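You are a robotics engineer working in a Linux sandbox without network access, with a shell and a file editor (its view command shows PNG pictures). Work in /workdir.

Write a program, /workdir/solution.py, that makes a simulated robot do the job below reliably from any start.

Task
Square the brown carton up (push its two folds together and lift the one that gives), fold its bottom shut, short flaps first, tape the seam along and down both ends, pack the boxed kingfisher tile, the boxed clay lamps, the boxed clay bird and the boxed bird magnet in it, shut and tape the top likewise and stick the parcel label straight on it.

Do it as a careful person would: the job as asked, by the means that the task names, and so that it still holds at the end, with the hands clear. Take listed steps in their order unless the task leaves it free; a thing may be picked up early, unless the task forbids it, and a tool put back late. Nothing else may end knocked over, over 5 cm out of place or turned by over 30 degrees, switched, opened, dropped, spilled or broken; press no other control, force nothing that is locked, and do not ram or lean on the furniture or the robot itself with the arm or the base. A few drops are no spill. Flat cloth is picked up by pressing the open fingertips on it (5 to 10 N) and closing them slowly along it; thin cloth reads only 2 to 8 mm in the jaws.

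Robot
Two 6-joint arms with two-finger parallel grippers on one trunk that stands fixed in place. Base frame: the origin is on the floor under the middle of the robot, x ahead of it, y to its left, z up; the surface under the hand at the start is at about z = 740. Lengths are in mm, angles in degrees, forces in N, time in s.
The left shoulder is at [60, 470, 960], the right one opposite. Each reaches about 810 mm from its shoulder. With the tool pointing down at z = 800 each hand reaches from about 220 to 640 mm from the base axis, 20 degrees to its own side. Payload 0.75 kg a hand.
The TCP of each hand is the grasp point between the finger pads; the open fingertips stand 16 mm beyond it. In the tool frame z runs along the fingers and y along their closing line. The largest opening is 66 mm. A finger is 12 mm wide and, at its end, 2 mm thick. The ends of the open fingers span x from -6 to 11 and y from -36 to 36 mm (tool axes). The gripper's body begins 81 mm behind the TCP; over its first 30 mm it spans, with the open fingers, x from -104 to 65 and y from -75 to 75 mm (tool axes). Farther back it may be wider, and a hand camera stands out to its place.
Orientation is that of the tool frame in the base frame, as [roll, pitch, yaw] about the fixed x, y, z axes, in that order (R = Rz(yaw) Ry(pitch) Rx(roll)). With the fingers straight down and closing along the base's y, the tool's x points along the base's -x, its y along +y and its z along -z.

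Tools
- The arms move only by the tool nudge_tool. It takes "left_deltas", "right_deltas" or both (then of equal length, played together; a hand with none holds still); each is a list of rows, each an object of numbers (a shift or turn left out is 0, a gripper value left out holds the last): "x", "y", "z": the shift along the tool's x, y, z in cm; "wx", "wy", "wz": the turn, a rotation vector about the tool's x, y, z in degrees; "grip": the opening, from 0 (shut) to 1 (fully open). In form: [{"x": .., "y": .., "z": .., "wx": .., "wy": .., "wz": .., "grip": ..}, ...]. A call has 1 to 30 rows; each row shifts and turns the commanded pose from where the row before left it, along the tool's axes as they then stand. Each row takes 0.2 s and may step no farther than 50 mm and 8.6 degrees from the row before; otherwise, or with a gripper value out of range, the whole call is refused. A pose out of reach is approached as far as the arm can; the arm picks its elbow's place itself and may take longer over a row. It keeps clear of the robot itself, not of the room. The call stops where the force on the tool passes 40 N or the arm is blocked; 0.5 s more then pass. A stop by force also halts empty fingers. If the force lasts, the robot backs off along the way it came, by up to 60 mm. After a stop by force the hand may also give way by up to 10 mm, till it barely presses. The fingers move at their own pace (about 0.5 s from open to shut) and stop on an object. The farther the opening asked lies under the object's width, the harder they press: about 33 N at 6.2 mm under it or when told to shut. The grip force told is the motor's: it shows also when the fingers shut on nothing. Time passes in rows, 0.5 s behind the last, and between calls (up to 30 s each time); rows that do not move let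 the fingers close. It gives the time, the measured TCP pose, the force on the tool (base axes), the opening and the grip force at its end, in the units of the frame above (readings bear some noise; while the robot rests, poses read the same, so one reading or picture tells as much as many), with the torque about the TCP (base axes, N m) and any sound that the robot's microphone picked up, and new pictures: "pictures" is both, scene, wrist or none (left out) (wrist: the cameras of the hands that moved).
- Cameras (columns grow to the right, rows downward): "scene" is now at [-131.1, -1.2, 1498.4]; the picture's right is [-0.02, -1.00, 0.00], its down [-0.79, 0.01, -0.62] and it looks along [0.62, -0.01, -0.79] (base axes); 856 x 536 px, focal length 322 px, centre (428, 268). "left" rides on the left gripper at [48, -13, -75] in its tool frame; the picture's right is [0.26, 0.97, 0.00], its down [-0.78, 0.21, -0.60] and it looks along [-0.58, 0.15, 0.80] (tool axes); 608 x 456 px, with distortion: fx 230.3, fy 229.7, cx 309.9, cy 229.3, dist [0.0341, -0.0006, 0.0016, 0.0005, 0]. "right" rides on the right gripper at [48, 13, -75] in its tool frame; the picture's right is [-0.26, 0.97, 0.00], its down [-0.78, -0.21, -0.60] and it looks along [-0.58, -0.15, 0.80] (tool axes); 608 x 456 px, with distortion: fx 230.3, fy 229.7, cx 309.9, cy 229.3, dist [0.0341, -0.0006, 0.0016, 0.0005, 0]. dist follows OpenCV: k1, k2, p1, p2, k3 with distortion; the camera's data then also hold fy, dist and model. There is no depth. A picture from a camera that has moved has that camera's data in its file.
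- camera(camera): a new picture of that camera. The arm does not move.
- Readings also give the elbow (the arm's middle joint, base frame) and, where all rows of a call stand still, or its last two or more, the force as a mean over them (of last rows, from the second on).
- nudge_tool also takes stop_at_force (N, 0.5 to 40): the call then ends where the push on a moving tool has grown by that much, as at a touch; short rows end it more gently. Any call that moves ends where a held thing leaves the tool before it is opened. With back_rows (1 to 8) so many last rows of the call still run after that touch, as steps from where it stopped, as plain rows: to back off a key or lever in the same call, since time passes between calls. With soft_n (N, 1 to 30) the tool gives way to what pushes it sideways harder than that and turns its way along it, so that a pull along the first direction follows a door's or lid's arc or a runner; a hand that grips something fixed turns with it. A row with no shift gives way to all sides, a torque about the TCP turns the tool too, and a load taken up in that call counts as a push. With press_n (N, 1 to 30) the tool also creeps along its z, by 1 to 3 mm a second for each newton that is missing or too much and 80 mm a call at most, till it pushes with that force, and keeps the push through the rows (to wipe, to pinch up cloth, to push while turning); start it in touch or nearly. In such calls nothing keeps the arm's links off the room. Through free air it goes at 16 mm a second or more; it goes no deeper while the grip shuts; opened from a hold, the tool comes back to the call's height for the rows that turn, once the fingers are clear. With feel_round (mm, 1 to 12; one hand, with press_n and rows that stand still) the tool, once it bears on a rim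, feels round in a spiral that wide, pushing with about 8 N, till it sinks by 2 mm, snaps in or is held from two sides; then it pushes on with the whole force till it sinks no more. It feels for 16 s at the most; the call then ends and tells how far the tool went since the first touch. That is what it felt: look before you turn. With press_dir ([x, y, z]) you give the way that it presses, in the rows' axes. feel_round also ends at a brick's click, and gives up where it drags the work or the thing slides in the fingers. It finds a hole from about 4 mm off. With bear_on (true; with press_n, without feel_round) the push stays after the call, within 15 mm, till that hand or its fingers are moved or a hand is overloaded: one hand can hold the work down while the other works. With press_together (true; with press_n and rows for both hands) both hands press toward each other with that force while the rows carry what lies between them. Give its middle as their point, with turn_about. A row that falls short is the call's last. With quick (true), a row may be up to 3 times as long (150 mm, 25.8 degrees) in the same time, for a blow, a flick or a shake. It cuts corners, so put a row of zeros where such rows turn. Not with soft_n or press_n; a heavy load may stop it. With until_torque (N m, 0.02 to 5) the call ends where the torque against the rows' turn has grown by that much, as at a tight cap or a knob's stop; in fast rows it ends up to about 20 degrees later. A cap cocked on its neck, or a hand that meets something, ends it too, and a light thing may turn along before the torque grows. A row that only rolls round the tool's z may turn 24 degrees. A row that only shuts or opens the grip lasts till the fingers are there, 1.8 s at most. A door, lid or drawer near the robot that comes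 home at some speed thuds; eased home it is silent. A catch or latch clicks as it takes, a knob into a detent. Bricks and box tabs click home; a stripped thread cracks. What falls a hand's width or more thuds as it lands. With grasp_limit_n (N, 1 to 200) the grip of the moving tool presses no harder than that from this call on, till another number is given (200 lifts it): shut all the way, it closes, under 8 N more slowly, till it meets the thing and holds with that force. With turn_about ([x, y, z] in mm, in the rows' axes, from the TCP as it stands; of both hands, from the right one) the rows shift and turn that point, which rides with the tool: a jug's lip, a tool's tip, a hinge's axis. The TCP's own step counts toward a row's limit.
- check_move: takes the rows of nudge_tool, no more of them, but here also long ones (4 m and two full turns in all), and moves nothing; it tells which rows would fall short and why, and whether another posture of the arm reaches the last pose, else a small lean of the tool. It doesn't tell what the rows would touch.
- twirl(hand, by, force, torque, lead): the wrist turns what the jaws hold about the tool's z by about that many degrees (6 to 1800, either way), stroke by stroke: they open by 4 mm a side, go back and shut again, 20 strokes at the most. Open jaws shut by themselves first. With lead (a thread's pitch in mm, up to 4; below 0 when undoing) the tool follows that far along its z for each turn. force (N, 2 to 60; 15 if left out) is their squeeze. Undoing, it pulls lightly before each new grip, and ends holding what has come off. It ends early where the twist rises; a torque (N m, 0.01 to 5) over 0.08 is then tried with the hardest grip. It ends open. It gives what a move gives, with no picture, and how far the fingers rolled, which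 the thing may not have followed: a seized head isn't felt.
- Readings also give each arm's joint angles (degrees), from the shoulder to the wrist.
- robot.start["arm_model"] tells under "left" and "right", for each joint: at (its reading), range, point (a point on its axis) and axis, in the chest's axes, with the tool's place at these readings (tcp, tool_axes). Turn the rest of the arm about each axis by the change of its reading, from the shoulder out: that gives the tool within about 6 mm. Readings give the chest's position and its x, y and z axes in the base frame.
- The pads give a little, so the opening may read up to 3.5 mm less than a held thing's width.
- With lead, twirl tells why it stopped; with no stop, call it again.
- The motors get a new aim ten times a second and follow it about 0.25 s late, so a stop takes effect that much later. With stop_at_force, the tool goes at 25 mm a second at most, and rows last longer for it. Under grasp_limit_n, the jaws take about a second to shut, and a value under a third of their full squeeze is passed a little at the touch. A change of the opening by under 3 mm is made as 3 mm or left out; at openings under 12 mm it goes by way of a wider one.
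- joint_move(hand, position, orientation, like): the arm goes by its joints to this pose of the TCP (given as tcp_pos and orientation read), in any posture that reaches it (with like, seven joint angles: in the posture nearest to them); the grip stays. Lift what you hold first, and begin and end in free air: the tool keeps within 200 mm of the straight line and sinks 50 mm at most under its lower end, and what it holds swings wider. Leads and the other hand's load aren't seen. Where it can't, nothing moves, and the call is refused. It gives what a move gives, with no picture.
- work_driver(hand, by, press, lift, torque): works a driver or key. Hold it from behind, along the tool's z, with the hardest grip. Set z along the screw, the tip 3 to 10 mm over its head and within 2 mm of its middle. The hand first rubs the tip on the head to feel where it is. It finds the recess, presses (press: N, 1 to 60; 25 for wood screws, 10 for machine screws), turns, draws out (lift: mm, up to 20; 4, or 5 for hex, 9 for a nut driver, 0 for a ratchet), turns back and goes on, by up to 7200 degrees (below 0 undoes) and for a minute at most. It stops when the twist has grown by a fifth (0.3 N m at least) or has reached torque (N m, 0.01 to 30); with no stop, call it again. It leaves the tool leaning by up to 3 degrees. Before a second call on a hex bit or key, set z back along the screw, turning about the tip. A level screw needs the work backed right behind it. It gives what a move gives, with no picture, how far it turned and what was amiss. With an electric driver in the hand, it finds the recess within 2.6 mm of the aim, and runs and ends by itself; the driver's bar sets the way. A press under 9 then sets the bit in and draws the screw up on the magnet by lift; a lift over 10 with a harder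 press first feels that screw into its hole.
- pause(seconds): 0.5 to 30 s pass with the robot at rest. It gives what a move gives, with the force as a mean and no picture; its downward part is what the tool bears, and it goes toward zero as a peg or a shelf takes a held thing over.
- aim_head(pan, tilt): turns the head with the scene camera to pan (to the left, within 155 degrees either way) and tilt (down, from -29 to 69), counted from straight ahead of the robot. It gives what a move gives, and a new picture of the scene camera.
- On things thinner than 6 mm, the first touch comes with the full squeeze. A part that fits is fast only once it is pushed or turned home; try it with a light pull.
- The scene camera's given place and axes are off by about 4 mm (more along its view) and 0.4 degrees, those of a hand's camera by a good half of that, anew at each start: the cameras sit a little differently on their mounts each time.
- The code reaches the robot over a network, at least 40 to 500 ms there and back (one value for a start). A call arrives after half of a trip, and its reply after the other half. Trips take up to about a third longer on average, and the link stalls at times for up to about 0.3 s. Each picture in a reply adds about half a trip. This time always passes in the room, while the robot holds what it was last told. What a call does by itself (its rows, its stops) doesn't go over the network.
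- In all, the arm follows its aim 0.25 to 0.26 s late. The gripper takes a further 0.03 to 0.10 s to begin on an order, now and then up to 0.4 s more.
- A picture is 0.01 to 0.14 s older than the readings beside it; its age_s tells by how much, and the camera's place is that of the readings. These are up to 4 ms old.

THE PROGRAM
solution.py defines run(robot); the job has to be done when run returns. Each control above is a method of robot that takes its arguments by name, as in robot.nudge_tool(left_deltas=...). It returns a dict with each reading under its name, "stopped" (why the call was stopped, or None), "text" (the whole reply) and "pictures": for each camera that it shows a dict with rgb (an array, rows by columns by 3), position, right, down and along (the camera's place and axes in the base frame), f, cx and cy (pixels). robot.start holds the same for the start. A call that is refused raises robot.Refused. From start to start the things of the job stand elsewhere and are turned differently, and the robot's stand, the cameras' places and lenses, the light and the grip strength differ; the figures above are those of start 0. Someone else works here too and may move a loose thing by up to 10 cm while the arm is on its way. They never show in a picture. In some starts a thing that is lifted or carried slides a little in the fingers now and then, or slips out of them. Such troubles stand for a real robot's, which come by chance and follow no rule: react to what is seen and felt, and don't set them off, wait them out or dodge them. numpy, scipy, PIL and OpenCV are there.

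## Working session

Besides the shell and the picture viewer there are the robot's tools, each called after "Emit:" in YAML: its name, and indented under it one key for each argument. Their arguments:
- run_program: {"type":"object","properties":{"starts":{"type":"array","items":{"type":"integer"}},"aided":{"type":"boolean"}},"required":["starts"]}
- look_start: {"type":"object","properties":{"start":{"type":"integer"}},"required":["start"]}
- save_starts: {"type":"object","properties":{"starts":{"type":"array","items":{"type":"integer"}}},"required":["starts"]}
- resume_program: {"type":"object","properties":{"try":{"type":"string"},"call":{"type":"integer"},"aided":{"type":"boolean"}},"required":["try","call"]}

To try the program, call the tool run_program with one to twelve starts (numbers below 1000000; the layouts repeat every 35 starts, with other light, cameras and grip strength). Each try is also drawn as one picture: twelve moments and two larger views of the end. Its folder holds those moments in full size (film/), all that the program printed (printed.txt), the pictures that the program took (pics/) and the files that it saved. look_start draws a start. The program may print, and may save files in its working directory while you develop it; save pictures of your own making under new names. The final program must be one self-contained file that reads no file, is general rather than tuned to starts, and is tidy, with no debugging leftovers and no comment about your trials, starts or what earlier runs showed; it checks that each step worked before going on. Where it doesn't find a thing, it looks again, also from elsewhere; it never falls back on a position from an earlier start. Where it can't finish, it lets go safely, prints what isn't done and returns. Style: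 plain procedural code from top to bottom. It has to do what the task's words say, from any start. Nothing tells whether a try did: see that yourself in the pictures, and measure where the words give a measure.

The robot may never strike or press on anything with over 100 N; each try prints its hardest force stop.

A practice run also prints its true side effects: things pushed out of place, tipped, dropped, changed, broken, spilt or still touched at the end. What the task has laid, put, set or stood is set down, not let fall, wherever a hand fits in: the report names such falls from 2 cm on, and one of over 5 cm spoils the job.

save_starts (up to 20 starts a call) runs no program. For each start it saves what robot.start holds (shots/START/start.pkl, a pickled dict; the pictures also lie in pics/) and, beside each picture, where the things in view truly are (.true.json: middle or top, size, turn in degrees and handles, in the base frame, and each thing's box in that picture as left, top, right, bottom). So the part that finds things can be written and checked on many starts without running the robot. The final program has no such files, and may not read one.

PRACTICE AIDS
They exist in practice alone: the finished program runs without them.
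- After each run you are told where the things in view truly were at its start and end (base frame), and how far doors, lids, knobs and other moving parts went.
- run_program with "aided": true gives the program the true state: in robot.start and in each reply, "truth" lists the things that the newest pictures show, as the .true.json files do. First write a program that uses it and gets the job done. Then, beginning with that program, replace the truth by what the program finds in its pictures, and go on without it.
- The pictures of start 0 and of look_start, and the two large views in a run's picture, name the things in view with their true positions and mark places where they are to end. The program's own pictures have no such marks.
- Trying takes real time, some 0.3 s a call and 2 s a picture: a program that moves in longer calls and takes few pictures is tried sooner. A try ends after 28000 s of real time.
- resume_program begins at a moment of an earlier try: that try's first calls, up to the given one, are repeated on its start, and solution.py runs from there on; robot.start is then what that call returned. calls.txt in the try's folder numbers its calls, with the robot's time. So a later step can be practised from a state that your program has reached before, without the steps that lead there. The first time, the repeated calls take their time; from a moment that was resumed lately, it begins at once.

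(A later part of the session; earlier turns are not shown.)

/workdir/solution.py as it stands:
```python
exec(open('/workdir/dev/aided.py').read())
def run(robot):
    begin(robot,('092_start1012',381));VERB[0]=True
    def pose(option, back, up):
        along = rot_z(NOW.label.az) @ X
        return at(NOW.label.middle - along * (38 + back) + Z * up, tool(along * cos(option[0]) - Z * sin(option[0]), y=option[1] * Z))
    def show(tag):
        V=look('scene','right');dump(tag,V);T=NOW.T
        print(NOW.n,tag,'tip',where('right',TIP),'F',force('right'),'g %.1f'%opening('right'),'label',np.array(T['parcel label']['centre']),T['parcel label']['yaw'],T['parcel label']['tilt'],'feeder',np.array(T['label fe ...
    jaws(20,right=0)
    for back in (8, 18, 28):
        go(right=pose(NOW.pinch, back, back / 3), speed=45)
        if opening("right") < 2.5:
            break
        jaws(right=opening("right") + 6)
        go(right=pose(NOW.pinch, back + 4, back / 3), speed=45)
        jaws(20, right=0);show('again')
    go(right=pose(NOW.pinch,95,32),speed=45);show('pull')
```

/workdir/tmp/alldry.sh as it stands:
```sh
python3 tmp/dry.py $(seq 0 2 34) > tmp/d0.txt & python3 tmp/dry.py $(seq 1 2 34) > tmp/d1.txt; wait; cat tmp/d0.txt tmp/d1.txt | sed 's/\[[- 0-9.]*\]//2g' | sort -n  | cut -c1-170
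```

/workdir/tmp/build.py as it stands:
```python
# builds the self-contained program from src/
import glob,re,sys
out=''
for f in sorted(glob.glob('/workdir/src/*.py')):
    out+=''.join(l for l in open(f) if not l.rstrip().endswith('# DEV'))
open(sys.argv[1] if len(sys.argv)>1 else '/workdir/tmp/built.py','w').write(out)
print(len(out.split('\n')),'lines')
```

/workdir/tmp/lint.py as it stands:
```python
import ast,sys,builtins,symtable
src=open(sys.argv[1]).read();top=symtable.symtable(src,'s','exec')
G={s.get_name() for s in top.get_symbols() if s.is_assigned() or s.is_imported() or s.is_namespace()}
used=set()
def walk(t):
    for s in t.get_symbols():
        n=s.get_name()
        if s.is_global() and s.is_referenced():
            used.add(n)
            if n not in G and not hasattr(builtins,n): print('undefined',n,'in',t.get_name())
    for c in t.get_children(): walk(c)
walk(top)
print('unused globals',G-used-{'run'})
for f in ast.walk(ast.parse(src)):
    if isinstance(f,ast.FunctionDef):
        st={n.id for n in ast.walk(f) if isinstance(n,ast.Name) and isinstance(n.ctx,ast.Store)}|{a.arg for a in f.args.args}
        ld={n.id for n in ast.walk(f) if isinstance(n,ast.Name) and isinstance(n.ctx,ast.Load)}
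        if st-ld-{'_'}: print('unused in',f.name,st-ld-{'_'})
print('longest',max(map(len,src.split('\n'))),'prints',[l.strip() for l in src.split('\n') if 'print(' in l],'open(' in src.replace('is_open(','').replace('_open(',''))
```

```bash
cd /workdir && python tmp/build.py solution.py && python tmp/lint.py solution.py; cp solution.py tmp/solution_095.py; rm -rf tmp/src_095; cp -r src tmp/src_095; diff tmp/solution_089.py solution.py; timeout 560 env LEANS=1 TURN=1 sh tmp/alldry.sh | cut -c1-110 | head -50
```

```text
2322 lines
unused globals {'pack'}
longest 165 prints ['print("The", hand, "hand could not be cleared:", reason)', 'print("Stopped:", reason)', 'print("Not done:", ", ".join(NOW.flaws + undone))'] False
1001,1002c1001,1002
< def look_from_aside(hands, point, number=0):
<     """Take hands out of the scene camera's way, open them and look at a point with all their cameras."""
---
> def step_aside(hands, point, number=0):
>     """Take hands out of the scene camera's way, open them and turn their cameras to a point."""
1003a1004,1007
> 
> 
> def look_from_aside(hands, point, number=0):
>     step_aside(hands, point, number)
1160a1165,1170
> def find_long_flaps():
>     """The long flaps' angles show from the carton's ends, and only with no hand over it."""
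>     step_aside(HANDS, lid()[0])
>     find_flaps(2, 3)
> 
> 
1584c1594
<     find_flaps(2, 3)
---
>     find_long_flaps()
1971a1982,1984
>             if min(box.flaps[2:]) < 35:
>                 shift_carton(work_place(), -90)
>                 fold_flaps()
1987a2001,2002
>         if not seam:
>             find_long_flaps()
2139a2155,2161
>     for back in (8, 18, 28):
>         go(right=pose(NOW.pinch, back, back / 3), speed=45)
>         if opening("right") < 2.5:
>             break
>         jaws(right=opening("right") + 6)  # they have caught the feeder's lip too
>         go(right=pose(NOW.pinch, back + 4, back / 3), speed=45)
>         jaws(20, right=0)
0 [466.  71.] G11.1 ['-66 -68 -70', '78 78 71', '-66 -68 -70', '78 78 71', '-54 -60 -66', '71 65 57', '-54 -60
1 [426. 110.] G11.1 ['l3,0', '-66 -68 -70', '78 78 71', '-66 -68 -70', '78 78 71', '-54 -60 -66', '71 65 57', 
2 [426. 198.] G11.7 ['l5,0', 'r5,1', '-50 -54 -56', '64 62 61', '-50 -54 -56', '64 62 61', '-46 -46 -46', '57 
3 [482.  99.] G11.3 ['r7,1', '-66 -68 -70', '78 78 71', '-66 -68 -70', '78 78 71', '-54 -60 -66', '71 65 57', 
4 [415.  11.] G11.1 ['l8,0', 'r3,0', '-66 -68 -70', '78 78 71', '-66 -68 -70', '78 78 71', '-54 -62 -68', '71 
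5 [481.  15.] G11.1 ['crowded', '-66 -68 -70', '78 78 71', '-66 -68 -70', '78 78 71', '-54 -60 -66', '71 65 57
6 [427.  -9.] G11.1 ['crowded', '-66 -68 -70', '78 78 71', '-66 -68 -70', '78 78 71', '-54 -62 -70', '71 65 57
7 [479.  98.] G11.1 ['-66 -68 -70', '78 78 71', '-66 -68 -70', '78 78 71', '-54 -60 -66', '71 65 57', '-54 -60
8 [451.   2.] G11.1 ['r5,0', '-66 -68 -70', '78 78 71', '-66 -68 -70', '78 78 71', '-54 -62 -70', '71 65 57', 
9 [420. 110.] G11.1 ['l4,0', '-66 -68 -70', '78 78 71', '-66 -68 -70', '78 78 71', '-54 -60 -66', '71 65 57', 
10 [418. 206.] G11.7 ['l6,0', 'r5,0', 'crowded', '-48 -50 -54', '62 60 59', '-48 -50 -54', '62 60 59', '-46 -4
12 [484.  70.] G11.1 ['-66 -68 -70', '78 78 71', '-66 -68 -70', '78 78 71', 'tileclear -3', '-54 -60 -66', '71
13 [487.  54.] G11.1 ['r1,8', 'crowded', '-66 -68 -70', '78 78 71', '-66 -68 -70', '78 78 71', '-54 -60 -66', 
14 [476. 155.] G11.7 ['r6,6', '-64 -68 -70', '76 74 71', '-64 -68 -70', '76 74 71', '-52 -56 -58', '67 65 57',
15 [410.  95.] G11.1 ['l8,0', 'r4,0', '-66 -68 -70', '78 78 71', '-66 -68 -70', '78 78 71', '-54 -60 -66', '71
16 [472.  39.] G11.1 ['r0,18', '-66 -68 -70', '78 78 71', '-66 -68 -70', '78 78 71', '-54 -60 -66', '71 65 57'
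17 [426.  57.] G11.1 ['l2,0', 'crowded', '-66 -68 -70', '78 78 71', '-66 -68 -70', '78 78 71', '-54 -60 -66', 
18 [454. 181.] G11.4 ['-66 -68 -70', '78 78 71', '-66 -68 -70', '78 78 71', '-54 -60 -66', '71 65 57', '-54 -6
19 [405.   3.] G11.1 ['-66 -68 -70', '78 78 71', '-66 -68 -70', '78 78 71', '-54 -62 -64', '71 65 57', '-54 -6
20 [435.  39.] G11.1 ['r4,0', '-66 -68 -70', '78 78 71', '-66 -68 -70', '78 78 71', '-54 -60 -66', '71 65 57',
21 [484.  43.] G11.1 ['r0,15', 'crowded', '-66 -68 -70', '78 78 71', '-66 -68 -70', '78 78 71', '-54 -60 -66',
22 [470.  60.] G11.1 ['r0,9', '-66 -68 -70', '78 78 71', '-66 -68 -70', '78 78 71', '-54 -60 -66', '71 65 57',
23 [474.  65.] G11.1 ['-66 -68 -70', '78 78 71', '-66 -68 -70', '78 78 71', '-54 -60 -66', '71 65 57', '-54 -6
24 [399. 105.] G11.3 ['l8,0', 'r0,10', 'crowded', '-66 -68 -70', '78 78 71', '-66 -68 -70', '78 78 71', '-54 -
25 [416. 166.] G11.5 ['l5,0', '-66 -68 -70', '78 78 71', '-66 -68 -70', '78 78 71', '-54 -60 -66', '71 65 57',
26 [468. 175.] G11.7 ['r14,0', '-66 -68 -70', '76 76 71', '-66 -68 -70', '76 76 71', '-54 -58 -60', '69 65 57'
27 [431. 168.] G11.6 ['-66 -68 -70', '78 78 71', '-66 -68 -70', '78 78 71', '-54 -60 -66', '71 65 57', '-54 -6
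28 [448.  -1.] G11.1 ['r0,9', '-66 -68 -70', '78 78 71', '-66 -68 -70', '78 78 71', '-54 -62 -68', '71 65 57',
29 [470.  53.] G11.1 ['crowded', '-66 -68 -70', '78 78 71', '-66 -68 -70', '78 78 71', '-54 -60 -66', '71 65 5
30 [466. 204.] G11.7 ['-48 -50 -52', '62 60 59', '-48 -50 -52', '62 60 59', '-46 -46 -46', '55 55 53', '-46 -4
31 [483.  56.] G11.1 ['r5,0', 'crowded', '-66 -68 -70', '78 78 71', '-66 -68 -70', '78 78 71', '-54 -60 -66', 
32 [454.  88.] G11.1 ['-66 -68 -70', '78 78 71', '-66 -68 -70', '78 78 71', '-54 -60 -66', '71 65 57', '-54 -6
33 [463.  39.] G11.1 ['r1,15', '-66 -68 -70', '78 78 71', '-66 -68 -70', '78 78 71', '-54 -60 -66', '71 65 57'
34 [449. 169.] G11.4 ['-66 -68 -70', '78 78 71', '-66 -68 -70', '78 78 71', '-54 -60 -66', '71 65 57', '-54 -6
```

Emit:
run_program:
  starts: [1024,1025,1026,1027,1028,1029,1030,1031,1032,1033,1034,1047]

```text
start 1024: the program ran to its end; ended at 1055 s after 631 calls; force stops 0; side effects: none; picture: runs/095_start1024/film.png
truly, at the start (base frame, mm): brown carton middle [420.0, 110.0, 742.0], turned -90.0 degrees; boxed kingfisher tile middle [267.0, 318.0, 765.0], turned 59.0 degrees; brown carton inside top [375.0, 110.0, 818.0], turned -90.0 degrees; boxed clay lamps middle [367.0, 330.0, 767.0], turned 96.0 degrees; boxed clay bird middle [391.0, 446.0, 770.0], turned -4.0 degrees; boxed bird magnet middle [548.0, 424.0, 763.0], turned 48.0 degrees; parcel label middle [400.0, -380.0, 827.0], turned -105.0 degrees; brown carton back bottom flap middle [331.0, -40.0, 751.0], turned to 0.0 degrees (shut 90.0, open 0.0); brown carton back wall middle [420.0, -40.0, 751.0], turned to 178.0 degrees (shut 90.0, open 0.0); brown carton front bottom flap middle [331.0, 110.0,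 742.0], turned to 0.0 degrees (shut 90.0, open 0.0); brown carton left bottom flap middle [335.0, 140.0, 748.0], turned to 0.0 degrees (shut 90.0, open 0.0); brown carton left wall middle [420.0, 140.0, 748.0], turned to 2.0 degrees (shut 90.0, open 0.0); brown carton back top flap middle [509.0, -40.0, 751.0], turned to 0.0 degrees (shut 90.0, open 0.0); brown carton front top flap middle [509.0, 110.0, 742.0], turned to 0.0 degrees (shut 90.0, open 0.0); brown carton left top flap middle [505.0, 140.0, 748.0], turned to 0.0 degrees (shut 90.0, open 0.0); blue tape gun middle [427.0, -250.0, 781.0], turned -15.0 degrees
truly, at the end (base frame, mm): brown carton middle [443.0, 35.0, 792.0], turned -41.0 degrees; boxed clay lamps middle [440.0, -62.0, 762.0], turned -130.0 degrees; boxed bird magnet middle [413.0, -1.0, 754.0], turned -130.0 degrees; parcel label middle [400.0, -380.0, 827.0], turned -105.0 degrees; brown carton left top flap middle [341.0, 22.0, 840.0], turned to 89.0 degrees (shut 90.0, open 0.0); brown carton back top flap middle [362.0, -59.0, 868.0], turned to 49.7 degrees (shut 90.0, open 0.0); brown carton front top flap middle [424.0, 13.0, 868.0], turned to 50.0 degrees (shut 90.0, open 0.0); brown carton left wall middle [313.0, 47.0, 792.0], turned to 89.7 degrees (shut 90.0, open 0.0); brown carton right top flap middle [444.0, -69.0, 841.0], turned to 87.1 degrees (shut 90.0, open 0.0); brown carton back wall middle [342.0, -81.0, 792.0], turned to 90.3 degrees (shut 90.0, open 0.0); brown carton left bottom flap middle [341.0, 22.0, 745.0], turned to 89.7 degrees (shut 90.0, open 0.0); brown carton front bottom flap middle [418.0, 6.0, 742.0], turned to 90.0 degrees (shut 90.0, open 0.0); brown carton right wall middle [473.0, -94.0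, 792.0], turned to 89.7 degrees (shut 90.0, open 0.0); brown carton right bottom flap middle [444.0, -69.0, 745.0], turned to 89.7 degrees (shut 90.0, open 0.0); blue tape gun middle [540.0, -103.0, 792.0], turned -115.0 degrees; order ware board middle [409.0, 374.0, 746.0], turned -89.0 degrees
truly, parts that move: brown carton back bottom flap turns from 90 (shut) to 0 (open) degrees: 0 at the start, -2.2 to 90.3 on the way, 90 at the end; brown carton back wall turns from 90 (shut) to 0 (open) degrees: 178 at the start, 45 to 178 on the way, 90.3 at the end; brown carton front bottom flap turns from 90 (shut) to 0 (open) degrees: 0 at the start, -0.4 to 90.3 on the way, 90 at the end; brown carton left bottom flap turns from 90 (shut) to 0 (open) degrees: 0 at the start, 0 to 147.1 on the way, 89.7 at the end; brown carton left wall turns from 90 (shut) to 0 (open) degrees: 2 at the start, 2 to 135 on the way, 89.7 at the end; brown carton back top flap turns from 90 (shut) to 0 (open) degrees: 0 at the start, -99.8 to 90.3 on the way, 49.7 at the end; brown carton front top flap turns from 90 (shut) to 0 (open) degrees: 0 at the start, -98 to 90.3 on the way, 50 at the end; brown carton left top flap turns from 90 (shut) to 0 (open) degrees: 0 at the start, -74.9 to 146.9 on the way, 89 at the end
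Stopped: a thing was not found
Not done: tape the top, stick the label on, look the label over

start 1025: the program ran to its end; ended at 1705 s after 860 calls; force stops 0; side effects: none; picture: runs/095_start1025/film.png
truly, at the start (base frame, mm): brown carton middle [418.0, 206.0, 742.0], turned -85.0 degrees; boxed kingfisher tile middle [534.0, 574.0, 765.0], turned -143.0 degrees; brown carton inside top [374.0, 202.0, 818.0], turned -85.0 degrees; boxed clay lamps middle [410.0, 345.0, 767.0], turned 3.0 degrees; boxed clay bird middle [409.0, 546.0, 770.0], turned -26.0 degrees; boxed bird magnet middle [547.0, 422.0, 763.0], turned 92.0 degrees; parcel label middle [427.0, -268.0, 827.0], turned -87.0 degrees; brown carton back bottom flap middle [342.0, 49.0, 751.0], turned to 0.0 degrees (shut 90.0, open 0.0); brown carton back wall middle [430.0, 56.0, 751.0], turned to 178.0 degrees (shut 90.0, open 0.0); brown carton front bottom flap middle [329.0, 198.0, 742.0], turned to 0.0 degrees (shut 90.0, open 0.0); order ware board middle [429.0, 472.0, 746.0], turned -93.0 degrees; blue tape gun middle [412.0, -137.0, 781.0], turned 3.0 degrees; brown carton left bottom flap middle [331.0, 229.0, 748.0], turned to 0.0 degrees (shut 90.0, open 0.0); brown carton back top flap middle [519.0, 63.0, 751.0], turned to 0.0 degrees (shut 90.0, open 0.0); brown carton left wall middle [416.0, 236.0, 748.0], turned to 2.0 degrees (shut 90.0, open 0.0); packing ware board middle [418.0, -203.0, 746.0], turned -87.0 degrees
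truly, at the end (base frame, mm): brown carton middle [279.0, 55.0, 792.0], turned 88.0 degrees; parcel label middle [321.0, 46.0, 845.0], turned 3.0 degrees; label feeder middle [452.0, -267.0, 789.0], turned -87.0 degrees; brown carton left top flap middle [352.0, -15.0, 839.0], turned to 90.0 degrees (shut 90.0, open 0.0); brown carton right top flap middle [359.0, 122.0, 839.0], turned to 90.0 degrees (shut 90.0, open 0.0); blue tape gun middle [413.0, -137.0, 781.0], turned 5.0 degrees; brown carton left wall middle [352.0, -54.0, 792.0], turned to 88.7 degrees (shut 90.0, open 0.0); brown carton right wall middle [360.0, 160.0, 792.0], turned to 88.7 degrees (shut 90.0, open 0.0); packing ware board middle [417.0, -203.0, 746.0], turned -87.0 degrees; order ware board middle [429.0, 472.0, 746.0], turned -93.0 degrees; brown carton front top flap middle [317.0, 53.0, 843.0], turned to 90.3 degrees (shut 90.0, open 0.0); brown carton back top flap middle [395.0, 53.0, 843.0], turned to 90.3 degrees (shut 90.0, open 0.0); brown carton back wall middle [433.0, 52.0, 792.0], turned to 91.3 degrees (shut 90.0, open 0.0)
truly, parts that move: brown carton back bottom flap turns from 90 (shut) to 0 (open) degrees: 0 at the start, -5.1 to 90.3 on the way, 90 at the end; brown carton back wall turns from 90 (shut) to 0 (open) degrees: 178 at the start, 45 to 178 on the way, 91.3 at the end; brown carton front bottom flap turns from 90 (shut) to 0 (open) degrees: 0 at the start, -1.9 to 90.3 on the way, 90.1 at the end; brown carton left bottom flap turns from 90 (shut) to 0 (open) degrees: 0 at the start, 0 to 143.5 on the way, 89.7 at the end; brown carton back top flap turns from 90 (shut) to 0 (open) degrees: 0 at the start, -100.7 to 90.3 on the way, 90.3 at the end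; brown carton left wall turns from 90 (shut) to 0 (open) degrees: 2 at the start, 2 to 135 on the way, 88.7 at the end; brown carton left top flap turns from 90 (shut) to 0 (open) degrees: 0 at the start, -73 to 140.9 on the way, 90 at the end; brown carton front top flap turns from 90 (shut) to 0 (open) degrees: 0 at the start, -98 to 90.3 on the way, 90.3 at the end

start 1026: the program ran to its end; ended at 1103 s after 653 calls; force stops 0; side effects: none; picture: runs/095_start1026/film.png
truly, at the start (base frame, mm): brown carton middle [470.0, 60.0, 742.0], turned -90.0 degrees; boxed kingfisher tile middle [332.0, 275.0, 765.0], turned 124.0 degrees; brown carton inside top [425.0, 60.0, 818.0], turned -90.0 degrees; boxed clay lamps middle [615.0, 365.0, 767.0], turned 144.0 degrees; boxed clay bird middle [437.0, 337.0, 770.0], turned 89.0 degrees; boxed bird magnet middle [611.0, 213.0, 763.0], turned -9.0 degrees; parcel label middle [447.0, -431.0, 827.0], turned -105.0 degrees; brown carton back bottom flap middle [381.0, -90.0, 751.0], turned to 0.0 degrees (shut 90.0, open 0.0); brown carton back wall middle [470.0, -90.0, 751.0], turned to 178.0 degrees (shut 90.0, open 0.0); brown carton front bottom flap middle [381.0, 60.0, 742.0], turned to 0.0 degrees (shut 90.0, open 0.0); order ware board middle [484.0, 333.0, 746.0], turned -96.0 degrees; brown carton left bottom flap middle [385.0, 90.0, 748.0], turned to 0.0 degrees (shut 90.0, open 0.0); brown carton back top flap middle [559.0, -90.0, 751.0], turned to 0.0 degrees (shut 90.0, open 0.0); brown carton left wall middle [470.0, 90.0, 748.0], turned to 2.0 degrees (shut 90.0, open 0.0); blue tape gun middle [474.0, -301.0, 781.0], turned -15.0 degrees; brown carton left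 top flap middle [555.0, 90.0, 748.0], turned to 0.0 degrees (shut 90.0, open 0.0)
truly, at the end (base frame, mm): brown carton middle [436.0, 13.0, 792.0], turned -89.0 degrees; parcel label middle [324.0, 3.0, 845.0], turned 2.0 degrees; brown carton right top flap middle [360.0, -57.0, 839.0], turned to 90.0 degrees (shut 90.0, open 0.0); brown carton left top flap middle [359.0, 80.0, 839.0], turned to 90.0 degrees (shut 90.0, open 0.0); blue tape gun middle [467.0, -300.0, 781.0], turned -16.0 degrees; brown carton right wall middle [361.0, -95.0, 792.0], turned to 89.6 degrees (shut 90.0, open 0.0); brown carton left wall middle [358.0, 118.0, 792.0], turned to 89.6 degrees (shut 90.0, open 0.0); label feeder middle [472.0, -437.0, 789.0], turned -105.0 degrees; order ware board middle [484.0, 333.0, 746.0], turned -96.0 degrees; packing ware board middle [458.0, -365.0, 746.0], turned -105.0 degrees; brown carton back top flap middle [321.0, 10.0, 843.0], turned to 90.2 degrees (shut 90.0, open 0.0); brown carton front top flap middle [398.0, 12.0, 843.0], turned to 90.3 degrees (shut 90.0, open 0.0); brown carton back wall middle [283.0, 10.0, 792.0], turned to 90.4 degrees (shut 90.0, open 0.0)
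truly, parts that move: brown carton back bottom flap turns from 90 (shut) to 0 (open) degrees: 0 at the start, -1.5 to 90.3 on the way, 90.1 at the end; brown carton back wall turns from 90 (shut) to 0 (open) degrees: 178 at the start, 45 to 178 on the way, 90.4 at the end; brown carton front bottom flap turns from 90 (shut) to 0 (open) degrees: 0 at the start, 0 to 90.3 on the way, 90 at the end; brown carton left bottom flap turns from 90 (shut) to 0 (open) degrees: 0 at the start, 0 to 144.4 on the way, 89.7 at the end; brown carton back top flap turns from 90 (shut) to 0 (open) degrees: 0 at the start, -99.1 to 90.3 on the way, 90.2 at the end; brown carton left wall turns from 90 (shut) to 0 (open) degrees: 2 at the start, 2 to 135 on the way, 89.6 at the end; brown carton left top flap turns from 90 (shut) to 0 (open) degrees: 0 at the start, -75.4 to 145.8 on the way, 90 at the end; brown carton right wall turns from 90 (shut) to 0 (open) degrees: 2 at the start, 2 to 135 on the way, 89.6 at the end

start 1027: the program ran to its end; ended at 1793 s after 874 calls; force stops 0; side effects: none; picture: runs/095_start1027/film.png
truly, at the start (base frame, mm): brown carton middle [484.0, 70.0, 742.0], turned -89.0 degrees; boxed kingfisher tile middle [363.0, 219.0, 765.0], turned -173.0 degrees; brown carton inside top [440.0, 69.0, 818.0], turned -89.0 degrees; boxed clay lamps middle [564.0, 258.0, 767.0], turned 125.0 degrees; boxed clay bird middle [375.0, 346.0, 770.0], turned -154.0 degrees; boxed bird magnet middle [518.0, 458.0, 763.0], turned 82.0 degrees; parcel label middle [482.0, -428.0, 827.0], turned -94.0 degrees; order ware board middle [471.0, 348.0, 746.0], turned -90.0 degrees; brown carton back bottom flap middle [397.0,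 -81.0, 751.0], turned to 0.0 degrees (shut 90.0, open 0.0); brown carton front bottom flap middle [395.0, 69.0, 742.0], turned to 0.0 degrees (shut 90.0, open 0.0); brown carton left bottom flap middle [399.0, 99.0, 748.0], turned to 0.0 degrees (shut 90.0, open 0.0); brown carton back wall middle [486.0, -80.0, 751.0], turned to 178.0 degrees (shut 90.0, open 0.0); brown carton left wall middle [484.0, 100.0, 748.0], turned to 2.0 degrees (shut 90.0, open 0.0); brown carton back top flap middle [575.0, -79.0, 751.0], turned to 0.0 degrees (shut 90.0, open 0.0); brown carton left top flap middle [569.0, 101.0, 748.0], turned to 0.0 degrees (shut 90.0, open 0.0); blue tape gun middle [485.0, -296.0, 781.0], turned -4.0 degrees
truly, at the end (base frame, mm): brown carton middle [292.0, 17.0, 792.0], turned 89.0 degrees; parcel label middle [335.0, 16.0, 845.0], turned -2.0 degrees; brown carton left top flap middle [368.0, -53.0, 839.0], turned to 89.9 degrees (shut 90.0, open 0.0); brown carton right top flap middle [371.0, 84.0, 839.0], turned to 89.9 degrees (shut 90.0, open 0.0); blue tape gun middle [461.0, -296.0, 781.0], turned -1.0 degrees; brown carton left wall middle [367.0, -91.0, 792.0], turned to 90.1 degrees (shut 90.0, open 0.0); brown carton right wall middle [372.0, 122.0, 792.0], turned to 90.1 degrees (shut 90.0, open 0.0); order ware board middle [471.0, 348.0, 746.0], turned -90.0 degrees; label feeder middle [508.0, -430.0, 789.0], turned -94.0 degrees; packing ware board middle [482.0, -362.0, 746.0], turned -94.0 degrees; brown carton front top flap middle [331.0, 16.0, 843.0], turned to 90.2 degrees (shut 90.0, open 0.0); brown carton back top flap middle [408.0, 14.0, 843.0], turned to 90.2 degrees (shut 90.0, open 0.0); brown carton back wall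 middle [446.0, 13.0, 792.0], turned to 89.9 degrees (shut 90.0, open 0.0)
truly, parts that move: brown carton back bottom flap turns from 90 (shut) to 0 (open) degrees: 0 at the start, -1 to 90.3 on the way, 90.1 at the end; brown carton front bottom flap turns from 90 (shut) to 0 (open) degrees: 0 at the start, -0.2 to 90.3 on the way, 90 at the end; brown carton left bottom flap turns from 90 (shut) to 0 (open) degrees: 0 at the start, -0.1 to 145.2 on the way, 89.7 at the end; brown carton back wall turns from 90 (shut) to 0 (open) degrees: 178 at the start, 45 to 178 on the way, 89.9 at the end; brown carton left wall turns from 90 (shut) to 0 (open) degrees: 2 at the start, 2 to 135 on the way, 90.1 at the end; brown carton back top flap turns from 90 (shut) to 0 (open) degrees: 0 at the start, -97.4 to 90.3 on the way, 90.2 at the end; brown carton left top flap turns from 90 (shut) to 0 (open) degrees: 0 at the start, -82.1 to 145.8 on the way, 89.9 at the end; brown carton right wall turns from 90 (shut) to 0 (open) degrees: 2 at the start, 2 to 135 on the way, 90.1 at the end

start 1028: the program ran to its end; ended at 1161 s after 645 calls; force stops 0; side effects: none; picture: runs/095_start1028/film.png
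truly, at the start (base frame, mm): brown carton middle [487.0, 54.0, 742.0], turned -91.0 degrees; boxed kingfisher tile middle [400.0, 242.0, 765.0], turned -80.0 degrees; brown carton inside top [442.0, 54.0, 818.0], turned -91.0 degrees; boxed clay lamps middle [595.0, 242.0, 767.0], turned 170.0 degrees; boxed clay bird middle [513.0, 324.0, 770.0], turned 121.0 degrees; boxed bird magnet middle [582.0, 410.0, 763.0], turned -92.0 degrees; parcel label middle [477.0, -420.0, 827.0], turned -96.0 degrees; brown carton left bottom flap middle [403.0, 85.0, 748.0], turned to 0.0 degrees (shut 90.0, open 0.0); order ware board middle [489.0, 352.0, 746.0], turned -86.0 degrees; brown carton front bottom flap middle [398.0, 55.0, 742.0], turned to 0.0 degrees (shut 90.0, open 0.0); brown carton left wall middle [488.0, 84.0, 748.0], turned to 2.0 degrees (shut 90.0, open 0.0); brown carton back bottom flap middle [395.0, -94.0, 751.0], turned to 0.0 degrees (shut 90.0, open 0.0); brown carton left top flap middle [572.0, 82.0, 748.0], turned to 0.0 degrees (shut 90.0, open 0.0); brown carton back wall middle [484.0, -96.0, 751.0], turned to 178.0 degrees (shut 90.0, open 0.0); brown carton front top flap middle [576.0, 52.0, 742.0], turned to 0.0 degrees (shut 90.0, open 0.0); blue tape gun middle [485.0, -287.0, 781.0], turned -6.0 degrees
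truly, at the end (base frame, mm): brown carton middle [450.0, 15.0, 792.0], turned -91.0 degrees; parcel label middle [337.0, 12.0, 845.0], turned 2.0 degrees; brown carton right top flap middle [371.0, -53.0, 839.0], turned to 89.9 degrees (shut 90.0, open 0.0); brown carton left top flap middle [374.0, 85.0, 839.0], turned to 89.9 degrees (shut 90.0, open 0.0); brown carton right wall middle [371.0, -91.0, 792.0], turned to 89.3 degrees (shut 90.0, open 0.0); blue tape gun middle [474.0, -287.0, 781.0], turned -6.0 degrees; brown carton left wall middle [375.0, 123.0, 792.0], turned to 89.3 degrees (shut 90.0, open 0.0); label feeder middle [503.0, -422.0, 789.0], turned -96.0 degrees; order ware board middle [489.0, 352.0, 746.0], turned -86.0 degrees; brown carton back top flap middle [334.0, 16.0, 843.0], turned to 90.2 degrees (shut 90.0, open 0.0); packing ware board middle [479.0, -353.0, 746.0], turned -96.0 degrees; brown carton front top flap middle [411.0, 16.0, 843.0], turned to 90.3 degrees (shut 90.0, open 0.0); brown carton back wall middle [296.0, 16.0, 792.0], turned to 90.7 degrees (shut 90.0, open 0.0)
truly, parts that move: brown carton left bottom flap turns from 90 (shut) to 0 (open) degrees: 0 at the start, -0.2 to 143.8 on the way, 89.7 at the end; brown carton front bottom flap turns from 90 (shut) to 0 (open) degrees: 0 at the start, 0 to 90.3 on the way, 90 at the end; brown carton left wall turns from 90 (shut) to 0 (open) degrees: 2 at the start, 2 to 135 on the way, 89.3 at the end; brown carton back bottom flap turns from 90 (shut) to 0 (open) degrees: 0 at the start, -0.2 to 90.3 on the way, 90.1 at the end; brown carton left top flap turns from 90 (shut) to 0 (open) degrees: 0 at the start, -74 to 142.4 on the way, 89.9 at the end; brown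 carton back wall turns from 90 (shut) to 0 (open) degrees: 178 at the start, 45 to 178 on the way, 90.7 at the end; brown carton front top flap turns from 90 (shut) to 0 (open) degrees: 0 at the start, -94.3 to 90.3 on the way, 90.3 at the end; brown carton back top flap turns from 90 (shut) to 0 (open) degrees: 0 at the start, -99.3 to 90.3 on the way, 90.2 at the end

start 1029: the program ran to its end; ended at 1472 s after 660 calls; force stops 0; side effects: none; picture: runs/095_start1029/film.png
truly, at the start (base frame, mm): boxed kingfisher tile middle [376.0, 423.0, 765.0], turned 67.0 degrees; brown carton inside top [432.0, 151.0, 818.0], turned -85.0 degrees; boxed clay lamps middle [547.0, 339.0, 767.0], turned -56.0 degrees; boxed clay bird middle [521.0, 554.0, 770.0], turned -97.0 degrees; boxed bird magnet middle [540.0, 466.0, 763.0], turned 83.0 degrees; parcel label middle [490.0, -317.0, 827.0], turned -89.0 degrees; brown carton back bottom flap middle [401.0, -3.0, 751.0], turned to 0.0 degrees (shut 90.0, open 0.0); brown carton back wall middle [490.0, 5.0, 751.0], turned to 178.0 degrees (shut 90.0, open 0.0); brown carton front bottom flap middle [388.0, 147.0, 742.0], turned to 0.0 degrees (shut 90.0, open 0.0); blue tape gun middle [481.0, -185.0, 781.0], turned 1.0 degrees; brown carton left bottom flap middle [389.0, 177.0, 748.0], turned to 0.0 degrees (shut 90.0, open 0.0); brown carton back top flap middle [578.0, 13.0, 751.0], turned to 0.0 degrees (shut 90.0, open 0.0); brown carton left wall middle [474.0, 185.0, 748.0], turned to 2.0 degrees (shut 90.0, open 0.0); packing ware board middle [484.0, -251.0, 746.0], turned -89.0 degrees; brown carton front top flap middle [565.0, 162.0, 742.0], turned to 0.0 degrees (shut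 90.0, open 0.0); brown carton left top flap middle [558.0, 192.0, 748.0], turned to 0.0 degrees (shut 90.0, open 0.0)
truly, at the end (base frame, mm): brown carton middle [437.0, 15.0, 792.0], turned -92.0 degrees; parcel label middle [330.0, 4.0, 846.0], turned 0.0 degrees; brown carton right top flap middle [357.0, -53.0, 839.0], turned to 90.0 degrees (shut 90.0, open 0.0); brown carton left top flap middle [364.0, 84.0, 839.0], turned to 90.4 degrees (shut 90.0, open 0.0); label feeder middle [511.0, -317.0, 789.0], turned -89.0 degrees; brown carton left wall middle [364.0, 122.0, 792.0], turned to 88.3 degrees (shut 90.0, open 0.0); brown carton right wall middle [357.0, -91.0, 792.0], turned to 88.3 degrees (shut 90.0, open 0.0); blue tape gun middle [492.0, -182.0, 781.0], turned 2.0 degrees; packing ware board middle [484.0, -251.0, 746.0], turned -89.0 degrees; order ware board middle [466.0, 435.0, 746.0], turned -93.0 degrees; brown carton back top flap middle [322.0, 15.0, 843.0], turned to 90.3 degrees (shut 90.0, open 0.0); brown carton front top flap middle [399.0, 16.0, 843.0], turned to 90.3 degrees (shut 90.0, open 0.0); brown carton back wall middle [284.0, 16.0, 792.0], turned to 91.7 degrees (shut 90.0, open 0.0)
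truly, parts that move: brown carton back bottom flap turns from 90 (shut) to 0 (open) degrees: 0 at the start, -2.2 to 90.4 on the way, 90.1 at the end; brown carton back wall turns from 90 (shut) to 0 (open) degrees: 178 at the start, 45 to 178 on the way, 91.7 at the end; brown carton front bottom flap turns from 90 (shut) to 0 (open) degrees: 0 at the start, -1.5 to 90.3 on the way, 90 at the end; brown carton left bottom flap turns from 90 (shut) to 0 (open) degrees: 0 at the start, -1.4 to 149.3 on the way, 89.7 at the end; brown carton back top flap turns from 90 (shut) to 0 (open) degrees: 0 at the start, -103.1 to 90.3 on the way, 90.3 at the end; brown carton left wall turns from 90 (shut) to 0 (open) degrees: 2 at the start, 2 to 135 on the way, 88.3 at the end; brown carton front top flap turns from 90 (shut) to 0 (open) degrees: 0 at the start, -101.6 to 90.4 on the way, 90.3 at the end; brown carton left top flap turns from 90 (shut) to 0 (open) degrees: 0 at the start, -79.1 to 149 on the way, 90.4 at the end

start 1030: the program ran to its end; ended at 775 s after 462 calls; force stops 0; side effects: none; picture: runs/095_start1030/film.png
truly, at the start (base frame, mm): brown carton middle [410.0, 95.0, 742.0], turned -84.0 degrees; boxed kingfisher tile middle [350.0, 340.0, 765.0], turned -18.0 degrees; brown carton inside top [365.0, 91.0, 818.0], turned -84.0 degrees; boxed clay lamps middle [563.0, 280.0, 767.0], turned 0.0 degrees; boxed clay bird middle [362.0, 498.0, 770.0], turned -12.0 degrees; boxed bird magnet middle [543.0, 462.0, 763.0], turned 106.0 degrees; parcel label middle [424.0, -384.0, 827.0], turned -88.0 degrees; brown carton back bottom flap middle [338.0, -63.0, 751.0], turned to 0.0 degrees (shut 90.0, open 0.0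); brown carton back wall middle [427.0, -53.0, 751.0], turned to 178.0 degrees (shut 90.0, open 0.0); brown carton front bottom flap middle [322.0, 86.0, 742.0], turned to 0.0 degrees (shut 90.0, open 0.0); brown carton left bottom flap middle [322.0, 116.0, 748.0], turned to 0.0 degrees (shut 90.0, open 0.0); brown carton left wall middle [406.0, 125.0, 748.0], turned to 2.0 degrees (shut 90.0, open 0.0); brown carton back top flap middle [515.0, -44.0, 751.0], turned to 0.0 degrees (shut 90.0, open 0.0); brown carton front top flap middle [498.0, 105.0, 742.0], turned to 0.0 degrees (shut 90.0, open 0.0); brown carton left top flap middle [491.0, 135.0, 748.0], turned to 0.0 degrees (shut 90.0, open 0.0); order ware board middle [444.0, 371.0, 746.0], turned -88.0 degrees
truly, at the end (base frame, mm): brown carton middle [433.0, -2.0, 792.0], turned -92.0 degrees; boxed kingfisher tile middle [358.0, 62.0, 760.0], turned 178.0 degrees; brown carton inside top [356.0, 1.0, 748.0], turned -92.0 degrees; boxed clay lamps middle [353.0, -63.0, 762.0], turned 177.0 degrees; boxed clay bird middle [322.0, -1.0, 762.0], turned -1.0 degrees; boxed bird magnet middle [543.0, 462.0, 763.0], turned 106.0 degrees; parcel label middle [424.0, -384.0, 827.0], turned -88.0 degrees; brown carton right top flap middle [352.0, -132.0, 868.0], turned to -40.8 degrees (shut 90.0, open 0.0); brown carton left top flap middle [361.0, 132.0, 868.0], turned to -41.7 degrees (shut 90.0, open 0.0); label feeder middle [450.0, -383.0, 789.0], turned -88.0 degrees; blue tape gun middle [414.0, -254.0, 781.0], turned 2.0 degrees
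truly, parts that move: brown carton back bottom flap turns from 90 (shut) to 0 (open) degrees: 0 at the start, -2.1 to 90.3 on the way, 90.2 at the end; brown carton back wall turns from 90 (shut) to 0 (open) degrees: 178 at the start, 45 to 178 on the way, 90.9 at the end; brown carton front bottom flap turns from 90 (shut) to 0 (open) degrees: 0 at the start, -1.5 to 90.3 on the way, 90.1 at the end; brown carton left bottom flap turns from 90 (shut) to 0 (open) degrees: 0 at the start, -0.4 to 146.4 on the way, 89.9 at the end; brown carton left wall turns from 90 (shut) to 0 (open) degrees: 2 at the start, 2 to 135 on the way, 89.1 at the end; brown carton back top flap turns from 90 (shut) to 0 (open) degrees: 0 at the start, -104.9 to 1.6 on the way, -58.6 at the end; brown carton front top flap turns from 90 (shut) to 0 (open) degrees: 0 at the start, -97.7 to 1.8 on the way, -54.3 at the end; brown carton left top flap turns from 90 (shut) to 0 (open) degrees: 0 at the start, -77.2 to 0 on the way, -41.7 at the end
Stopped: a pose is out of reach
Not done: pack the boxed bird magnet, fold the top shut, tape the top, stick the label on, look the label over

start 1031: the program ran to its end; ended at 1077 s after 654 calls; force stops 0; side effects: none; picture: runs/095_start1031/film.png
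truly, at the start (base frame, mm): brown carton middle [472.0, 39.0, 742.0], turned -94.0 degrees; boxed kingfisher tile middle [438.0, 429.0, 765.0], turned 10.0 degrees; brown carton inside top [427.0, 42.0, 818.0], turned -94.0 degrees; boxed clay lamps middle [559.0, 211.0, 767.0], turned 2.0 degrees; boxed clay bird middle [372.0, 312.0, 770.0], turned 90.0 degrees; boxed bird magnet middle [562.0, 344.0, 763.0], turned -29.0 degrees; parcel label middle [490.0, -424.0, 827.0], turned -93.0 degrees; brown carton back bottom flap middle [372.0, -104.0, 751.0], turned to 0.0 degrees (shut 90.0, open 0.0); brown carton back wall middle [461.0, -111.0, 751.0], turned to 178.0 degrees (shut 90.0, open 0.0); brown carton front bottom flap middle [383.0, 45.0, 742.0], turned to 0.0 degrees (shut 90.0, open 0.0); brown carton left bottom flap middle [389.0, 75.0, 748.0], turned to 0.0 degrees (shut 90.0, open 0.0); order ware board middle [488.0, 329.0, 746.0], turned -92.0 degrees; brown carton back top flap middle [549.0, -117.0, 751.0], turned to 0.0 degrees (shut 90.0, open 0.0); brown carton left wall middle [474.0, 69.0, 748.0], turned to 2.0 degrees (shut 90.0, open 0.0); blue tape gun middle [489.0, -291.0, 781.0], turned -3.0 degrees; brown carton front top flap middle [560.0, 32.0, 742.0], turned to 0.0 degrees (shut 90.0, open 0.0)
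truly, at the end (base frame, mm): brown carton middle [442.0, 16.0, 792.0], turned -91.0 degrees; parcel label middle [332.0, 11.0, 845.0], turned 1.0 degrees; brown carton right top flap middle [364.0, -53.0, 839.0], turned to 90.0 degrees (shut 90.0, open 0.0); brown carton left top flap middle [366.0, 84.0, 839.0], turned to 90.0 degrees (shut 90.0, open 0.0); brown carton left wall middle [366.0, 122.0, 792.0], turned to 88.8 degrees (shut 90.0, open 0.0); brown carton right wall middle [364.0, -91.0, 792.0], turned to 88.8 degrees (shut 90.0, open 0.0); blue tape gun middle [489.0, -290.0, 781.0], turned -3.0 degrees; order ware board middle [488.0, 329.0, 746.0], turned -92.0 degrees; label feeder middle [516.0, -425.0, 789.0], turned -93.0 degrees; packing ware board middle [488.0, -357.0, 746.0], turned -93.0 degrees; brown carton back top flap middle [327.0, 14.0, 843.0], turned to 90.3 degrees (shut 90.0, open 0.0); brown carton front top flap middle [404.0, 17.0, 843.0], turned to 90.3 degrees (shut 90.0, open 0.0); brown carton back wall middle [288.0, 15.0, 792.0], turned to 91.2 degrees (shut 90.0, open 0.0)
truly, parts that move: brown carton back bottom flap turns from 90 (shut) to 0 (open) degrees: 0 at the start, -1.3 to 90.3 on the way, 90.1 at the end; brown carton back wall turns from 90 (shut) to 0 (open) degrees: 178 at the start, 45 to 178 on the way, 91.2 at the end; brown carton front bottom flap turns from 90 (shut) to 0 (open) degrees: 0 at the start, -1.5 to 90.3 on the way, 90 at the end; brown carton left bottom flap turns from 90 (shut) to 0 (open) degrees: 0 at the start, -1.6 to 145.3 on the way, 89.8 at the end; brown carton back top flap turns from 90 (shut) to 0 (open) degrees: 0 at the start, -99.7 to 90.3 on the way, 90.3 at the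 end; brown carton left wall turns from 90 (shut) to 0 (open) degrees: 2 at the start, 2 to 135 on the way, 88.8 at the end; brown carton front top flap turns from 90 (shut) to 0 (open) degrees: 0 at the start, -99.7 to 90.3 on the way, 90.3 at the end; brown carton right bottom flap turns from 90 (shut) to 0 (open) degrees: -0 at the start, -1 to 145.1 on the way, 89.7 at the end

start 1032: the program ran to its end; ended at 1173 s after 673 calls; force stops 0; side effects: none; picture: runs/095_start1032/film.png
truly, at the start (base frame, mm): brown carton middle [426.0, 57.0, 742.0], turned -91.0 degrees; boxed kingfisher tile middle [428.0, 245.0, 765.0], turned -53.0 degrees; brown carton inside top [381.0, 58.0, 818.0], turned -91.0 degrees; boxed clay lamps middle [544.0, 327.0, 767.0], turned -86.0 degrees; boxed clay bird middle [350.0, 355.0, 770.0], turned 32.0 degrees; boxed bird magnet middle [504.0, 445.0, 763.0], turned 142.0 degrees; parcel label middle [425.0, -424.0, 827.0], turned -89.0 degrees; brown carton back bottom flap middle [334.0, -90.0, 751.0], turned to 0.0 degrees (shut 90.0, open 0.0); brown carton back wall middle [422.0, -93.0, 751.0], turned to 178.0 degrees (shut 90.0, open 0.0); brown carton front bottom flap middle [337.0, 59.0, 742.0], turned to 0.0 degrees (shut 90.0, open 0.0); brown carton left bottom flap middle [342.0, 89.0, 748.0], turned to 0.0 degrees (shut 90.0, open 0.0); brown carton left wall middle [427.0, 87.0, 748.0], turned to 2.0 degrees (shut 90.0, open 0.0); brown carton back top flap middle [511.0, -95.0, 751.0], turned to 0.0 degrees (shut 90.0, open 0.0); brown carton front top flap middle [515.0, 55.0, 742.0], turned to 0.0 degrees (shut 90.0, open 0.0); brown carton left top flap middle [511.0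, 86.0, 748.0], turned to 0.0 degrees (shut 90.0, open 0.0); order ware board middle [424.0, 327.0, 746.0], turned -91.0 degrees
truly, at the end (base frame, mm): brown carton middle [438.0, 18.0, 792.0], turned -92.0 degrees; parcel label middle [329.0, 22.0, 845.0], turned -1.0 degrees; blue tape gun middle [421.0, -291.0, 781.0], turned 0.0 degrees; brown carton right top flap middle [358.0, -51.0, 839.0], turned to 90.0 degrees (shut 90.0, open 0.0); brown carton left top flap middle [364.0, 86.0, 839.0], turned to 90.0 degrees (shut 90.0, open 0.0); brown carton right wall middle [358.0, -89.0, 792.0], turned to 87.9 degrees (shut 90.0, open 0.0); label feeder middle [453.0, -423.0, 789.0], turned -89.0 degrees; order ware board middle [425.0, 331.0, 746.0], turned -91.0 degrees; brown carton left wall middle [364.0, 124.0, 792.0], turned to 87.9 degrees (shut 90.0, open 0.0); packing ware board middle [420.0, -358.0, 746.0], turned -89.0 degrees; brown carton back top flap middle [322.0, 16.0, 843.0], turned to 90.3 degrees (shut 90.0, open 0.0); brown carton front top flap middle [400.0, 19.0, 843.0], turned to 90.3 degrees (shut 90.0, open 0.0); brown carton back wall middle [284.0, 17.0, 792.0], turned to 92.1 degrees (shut 90.0, open 0.0)
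truly, parts that move: brown carton back bottom flap turns from 90 (shut) to 0 (open) degrees: 0 at the start, 0 to 90.3 on the way, 90 at the end; brown carton back wall turns from 90 (shut) to 0 (open) degrees: 178 at the start, 52.2 to 178 on the way, 92.1 at the end; brown carton front bottom flap turns from 90 (shut) to 0 (open) degrees: 0 at the start, 0 to 90.3 on the way, 90 at the end; brown carton left bottom flap turns from 90 (shut) to 0 (open) degrees: 0 at the start, -3.4 to 148.4 on the way, 89.7 at the end; brown carton left wall turns from 90 (shut) to 0 (open) degrees: 2 at the start, 2 to 127.8 on the way, 87.9 at the end; brown carton back top flap turns from 90 (shut) to 0 (open) degrees: 0 at the start, -102.1 to 90.3 on the way, 90.3 at the end; brown carton front top flap turns from 90 (shut) to 0 (open) degrees: 0 at the start, -102.3 to 90.3 on the way, 90.3 at the end; brown carton left top flap turns from 90 (shut) to 0 (open) degrees: 0 at the start, -80 to 144.9 on the way, 90 at the end

start 1033: the program ran to its end; ended at 1239 s after 637 calls; force stops 0; side effects: none; picture: runs/095_start1033/film.png
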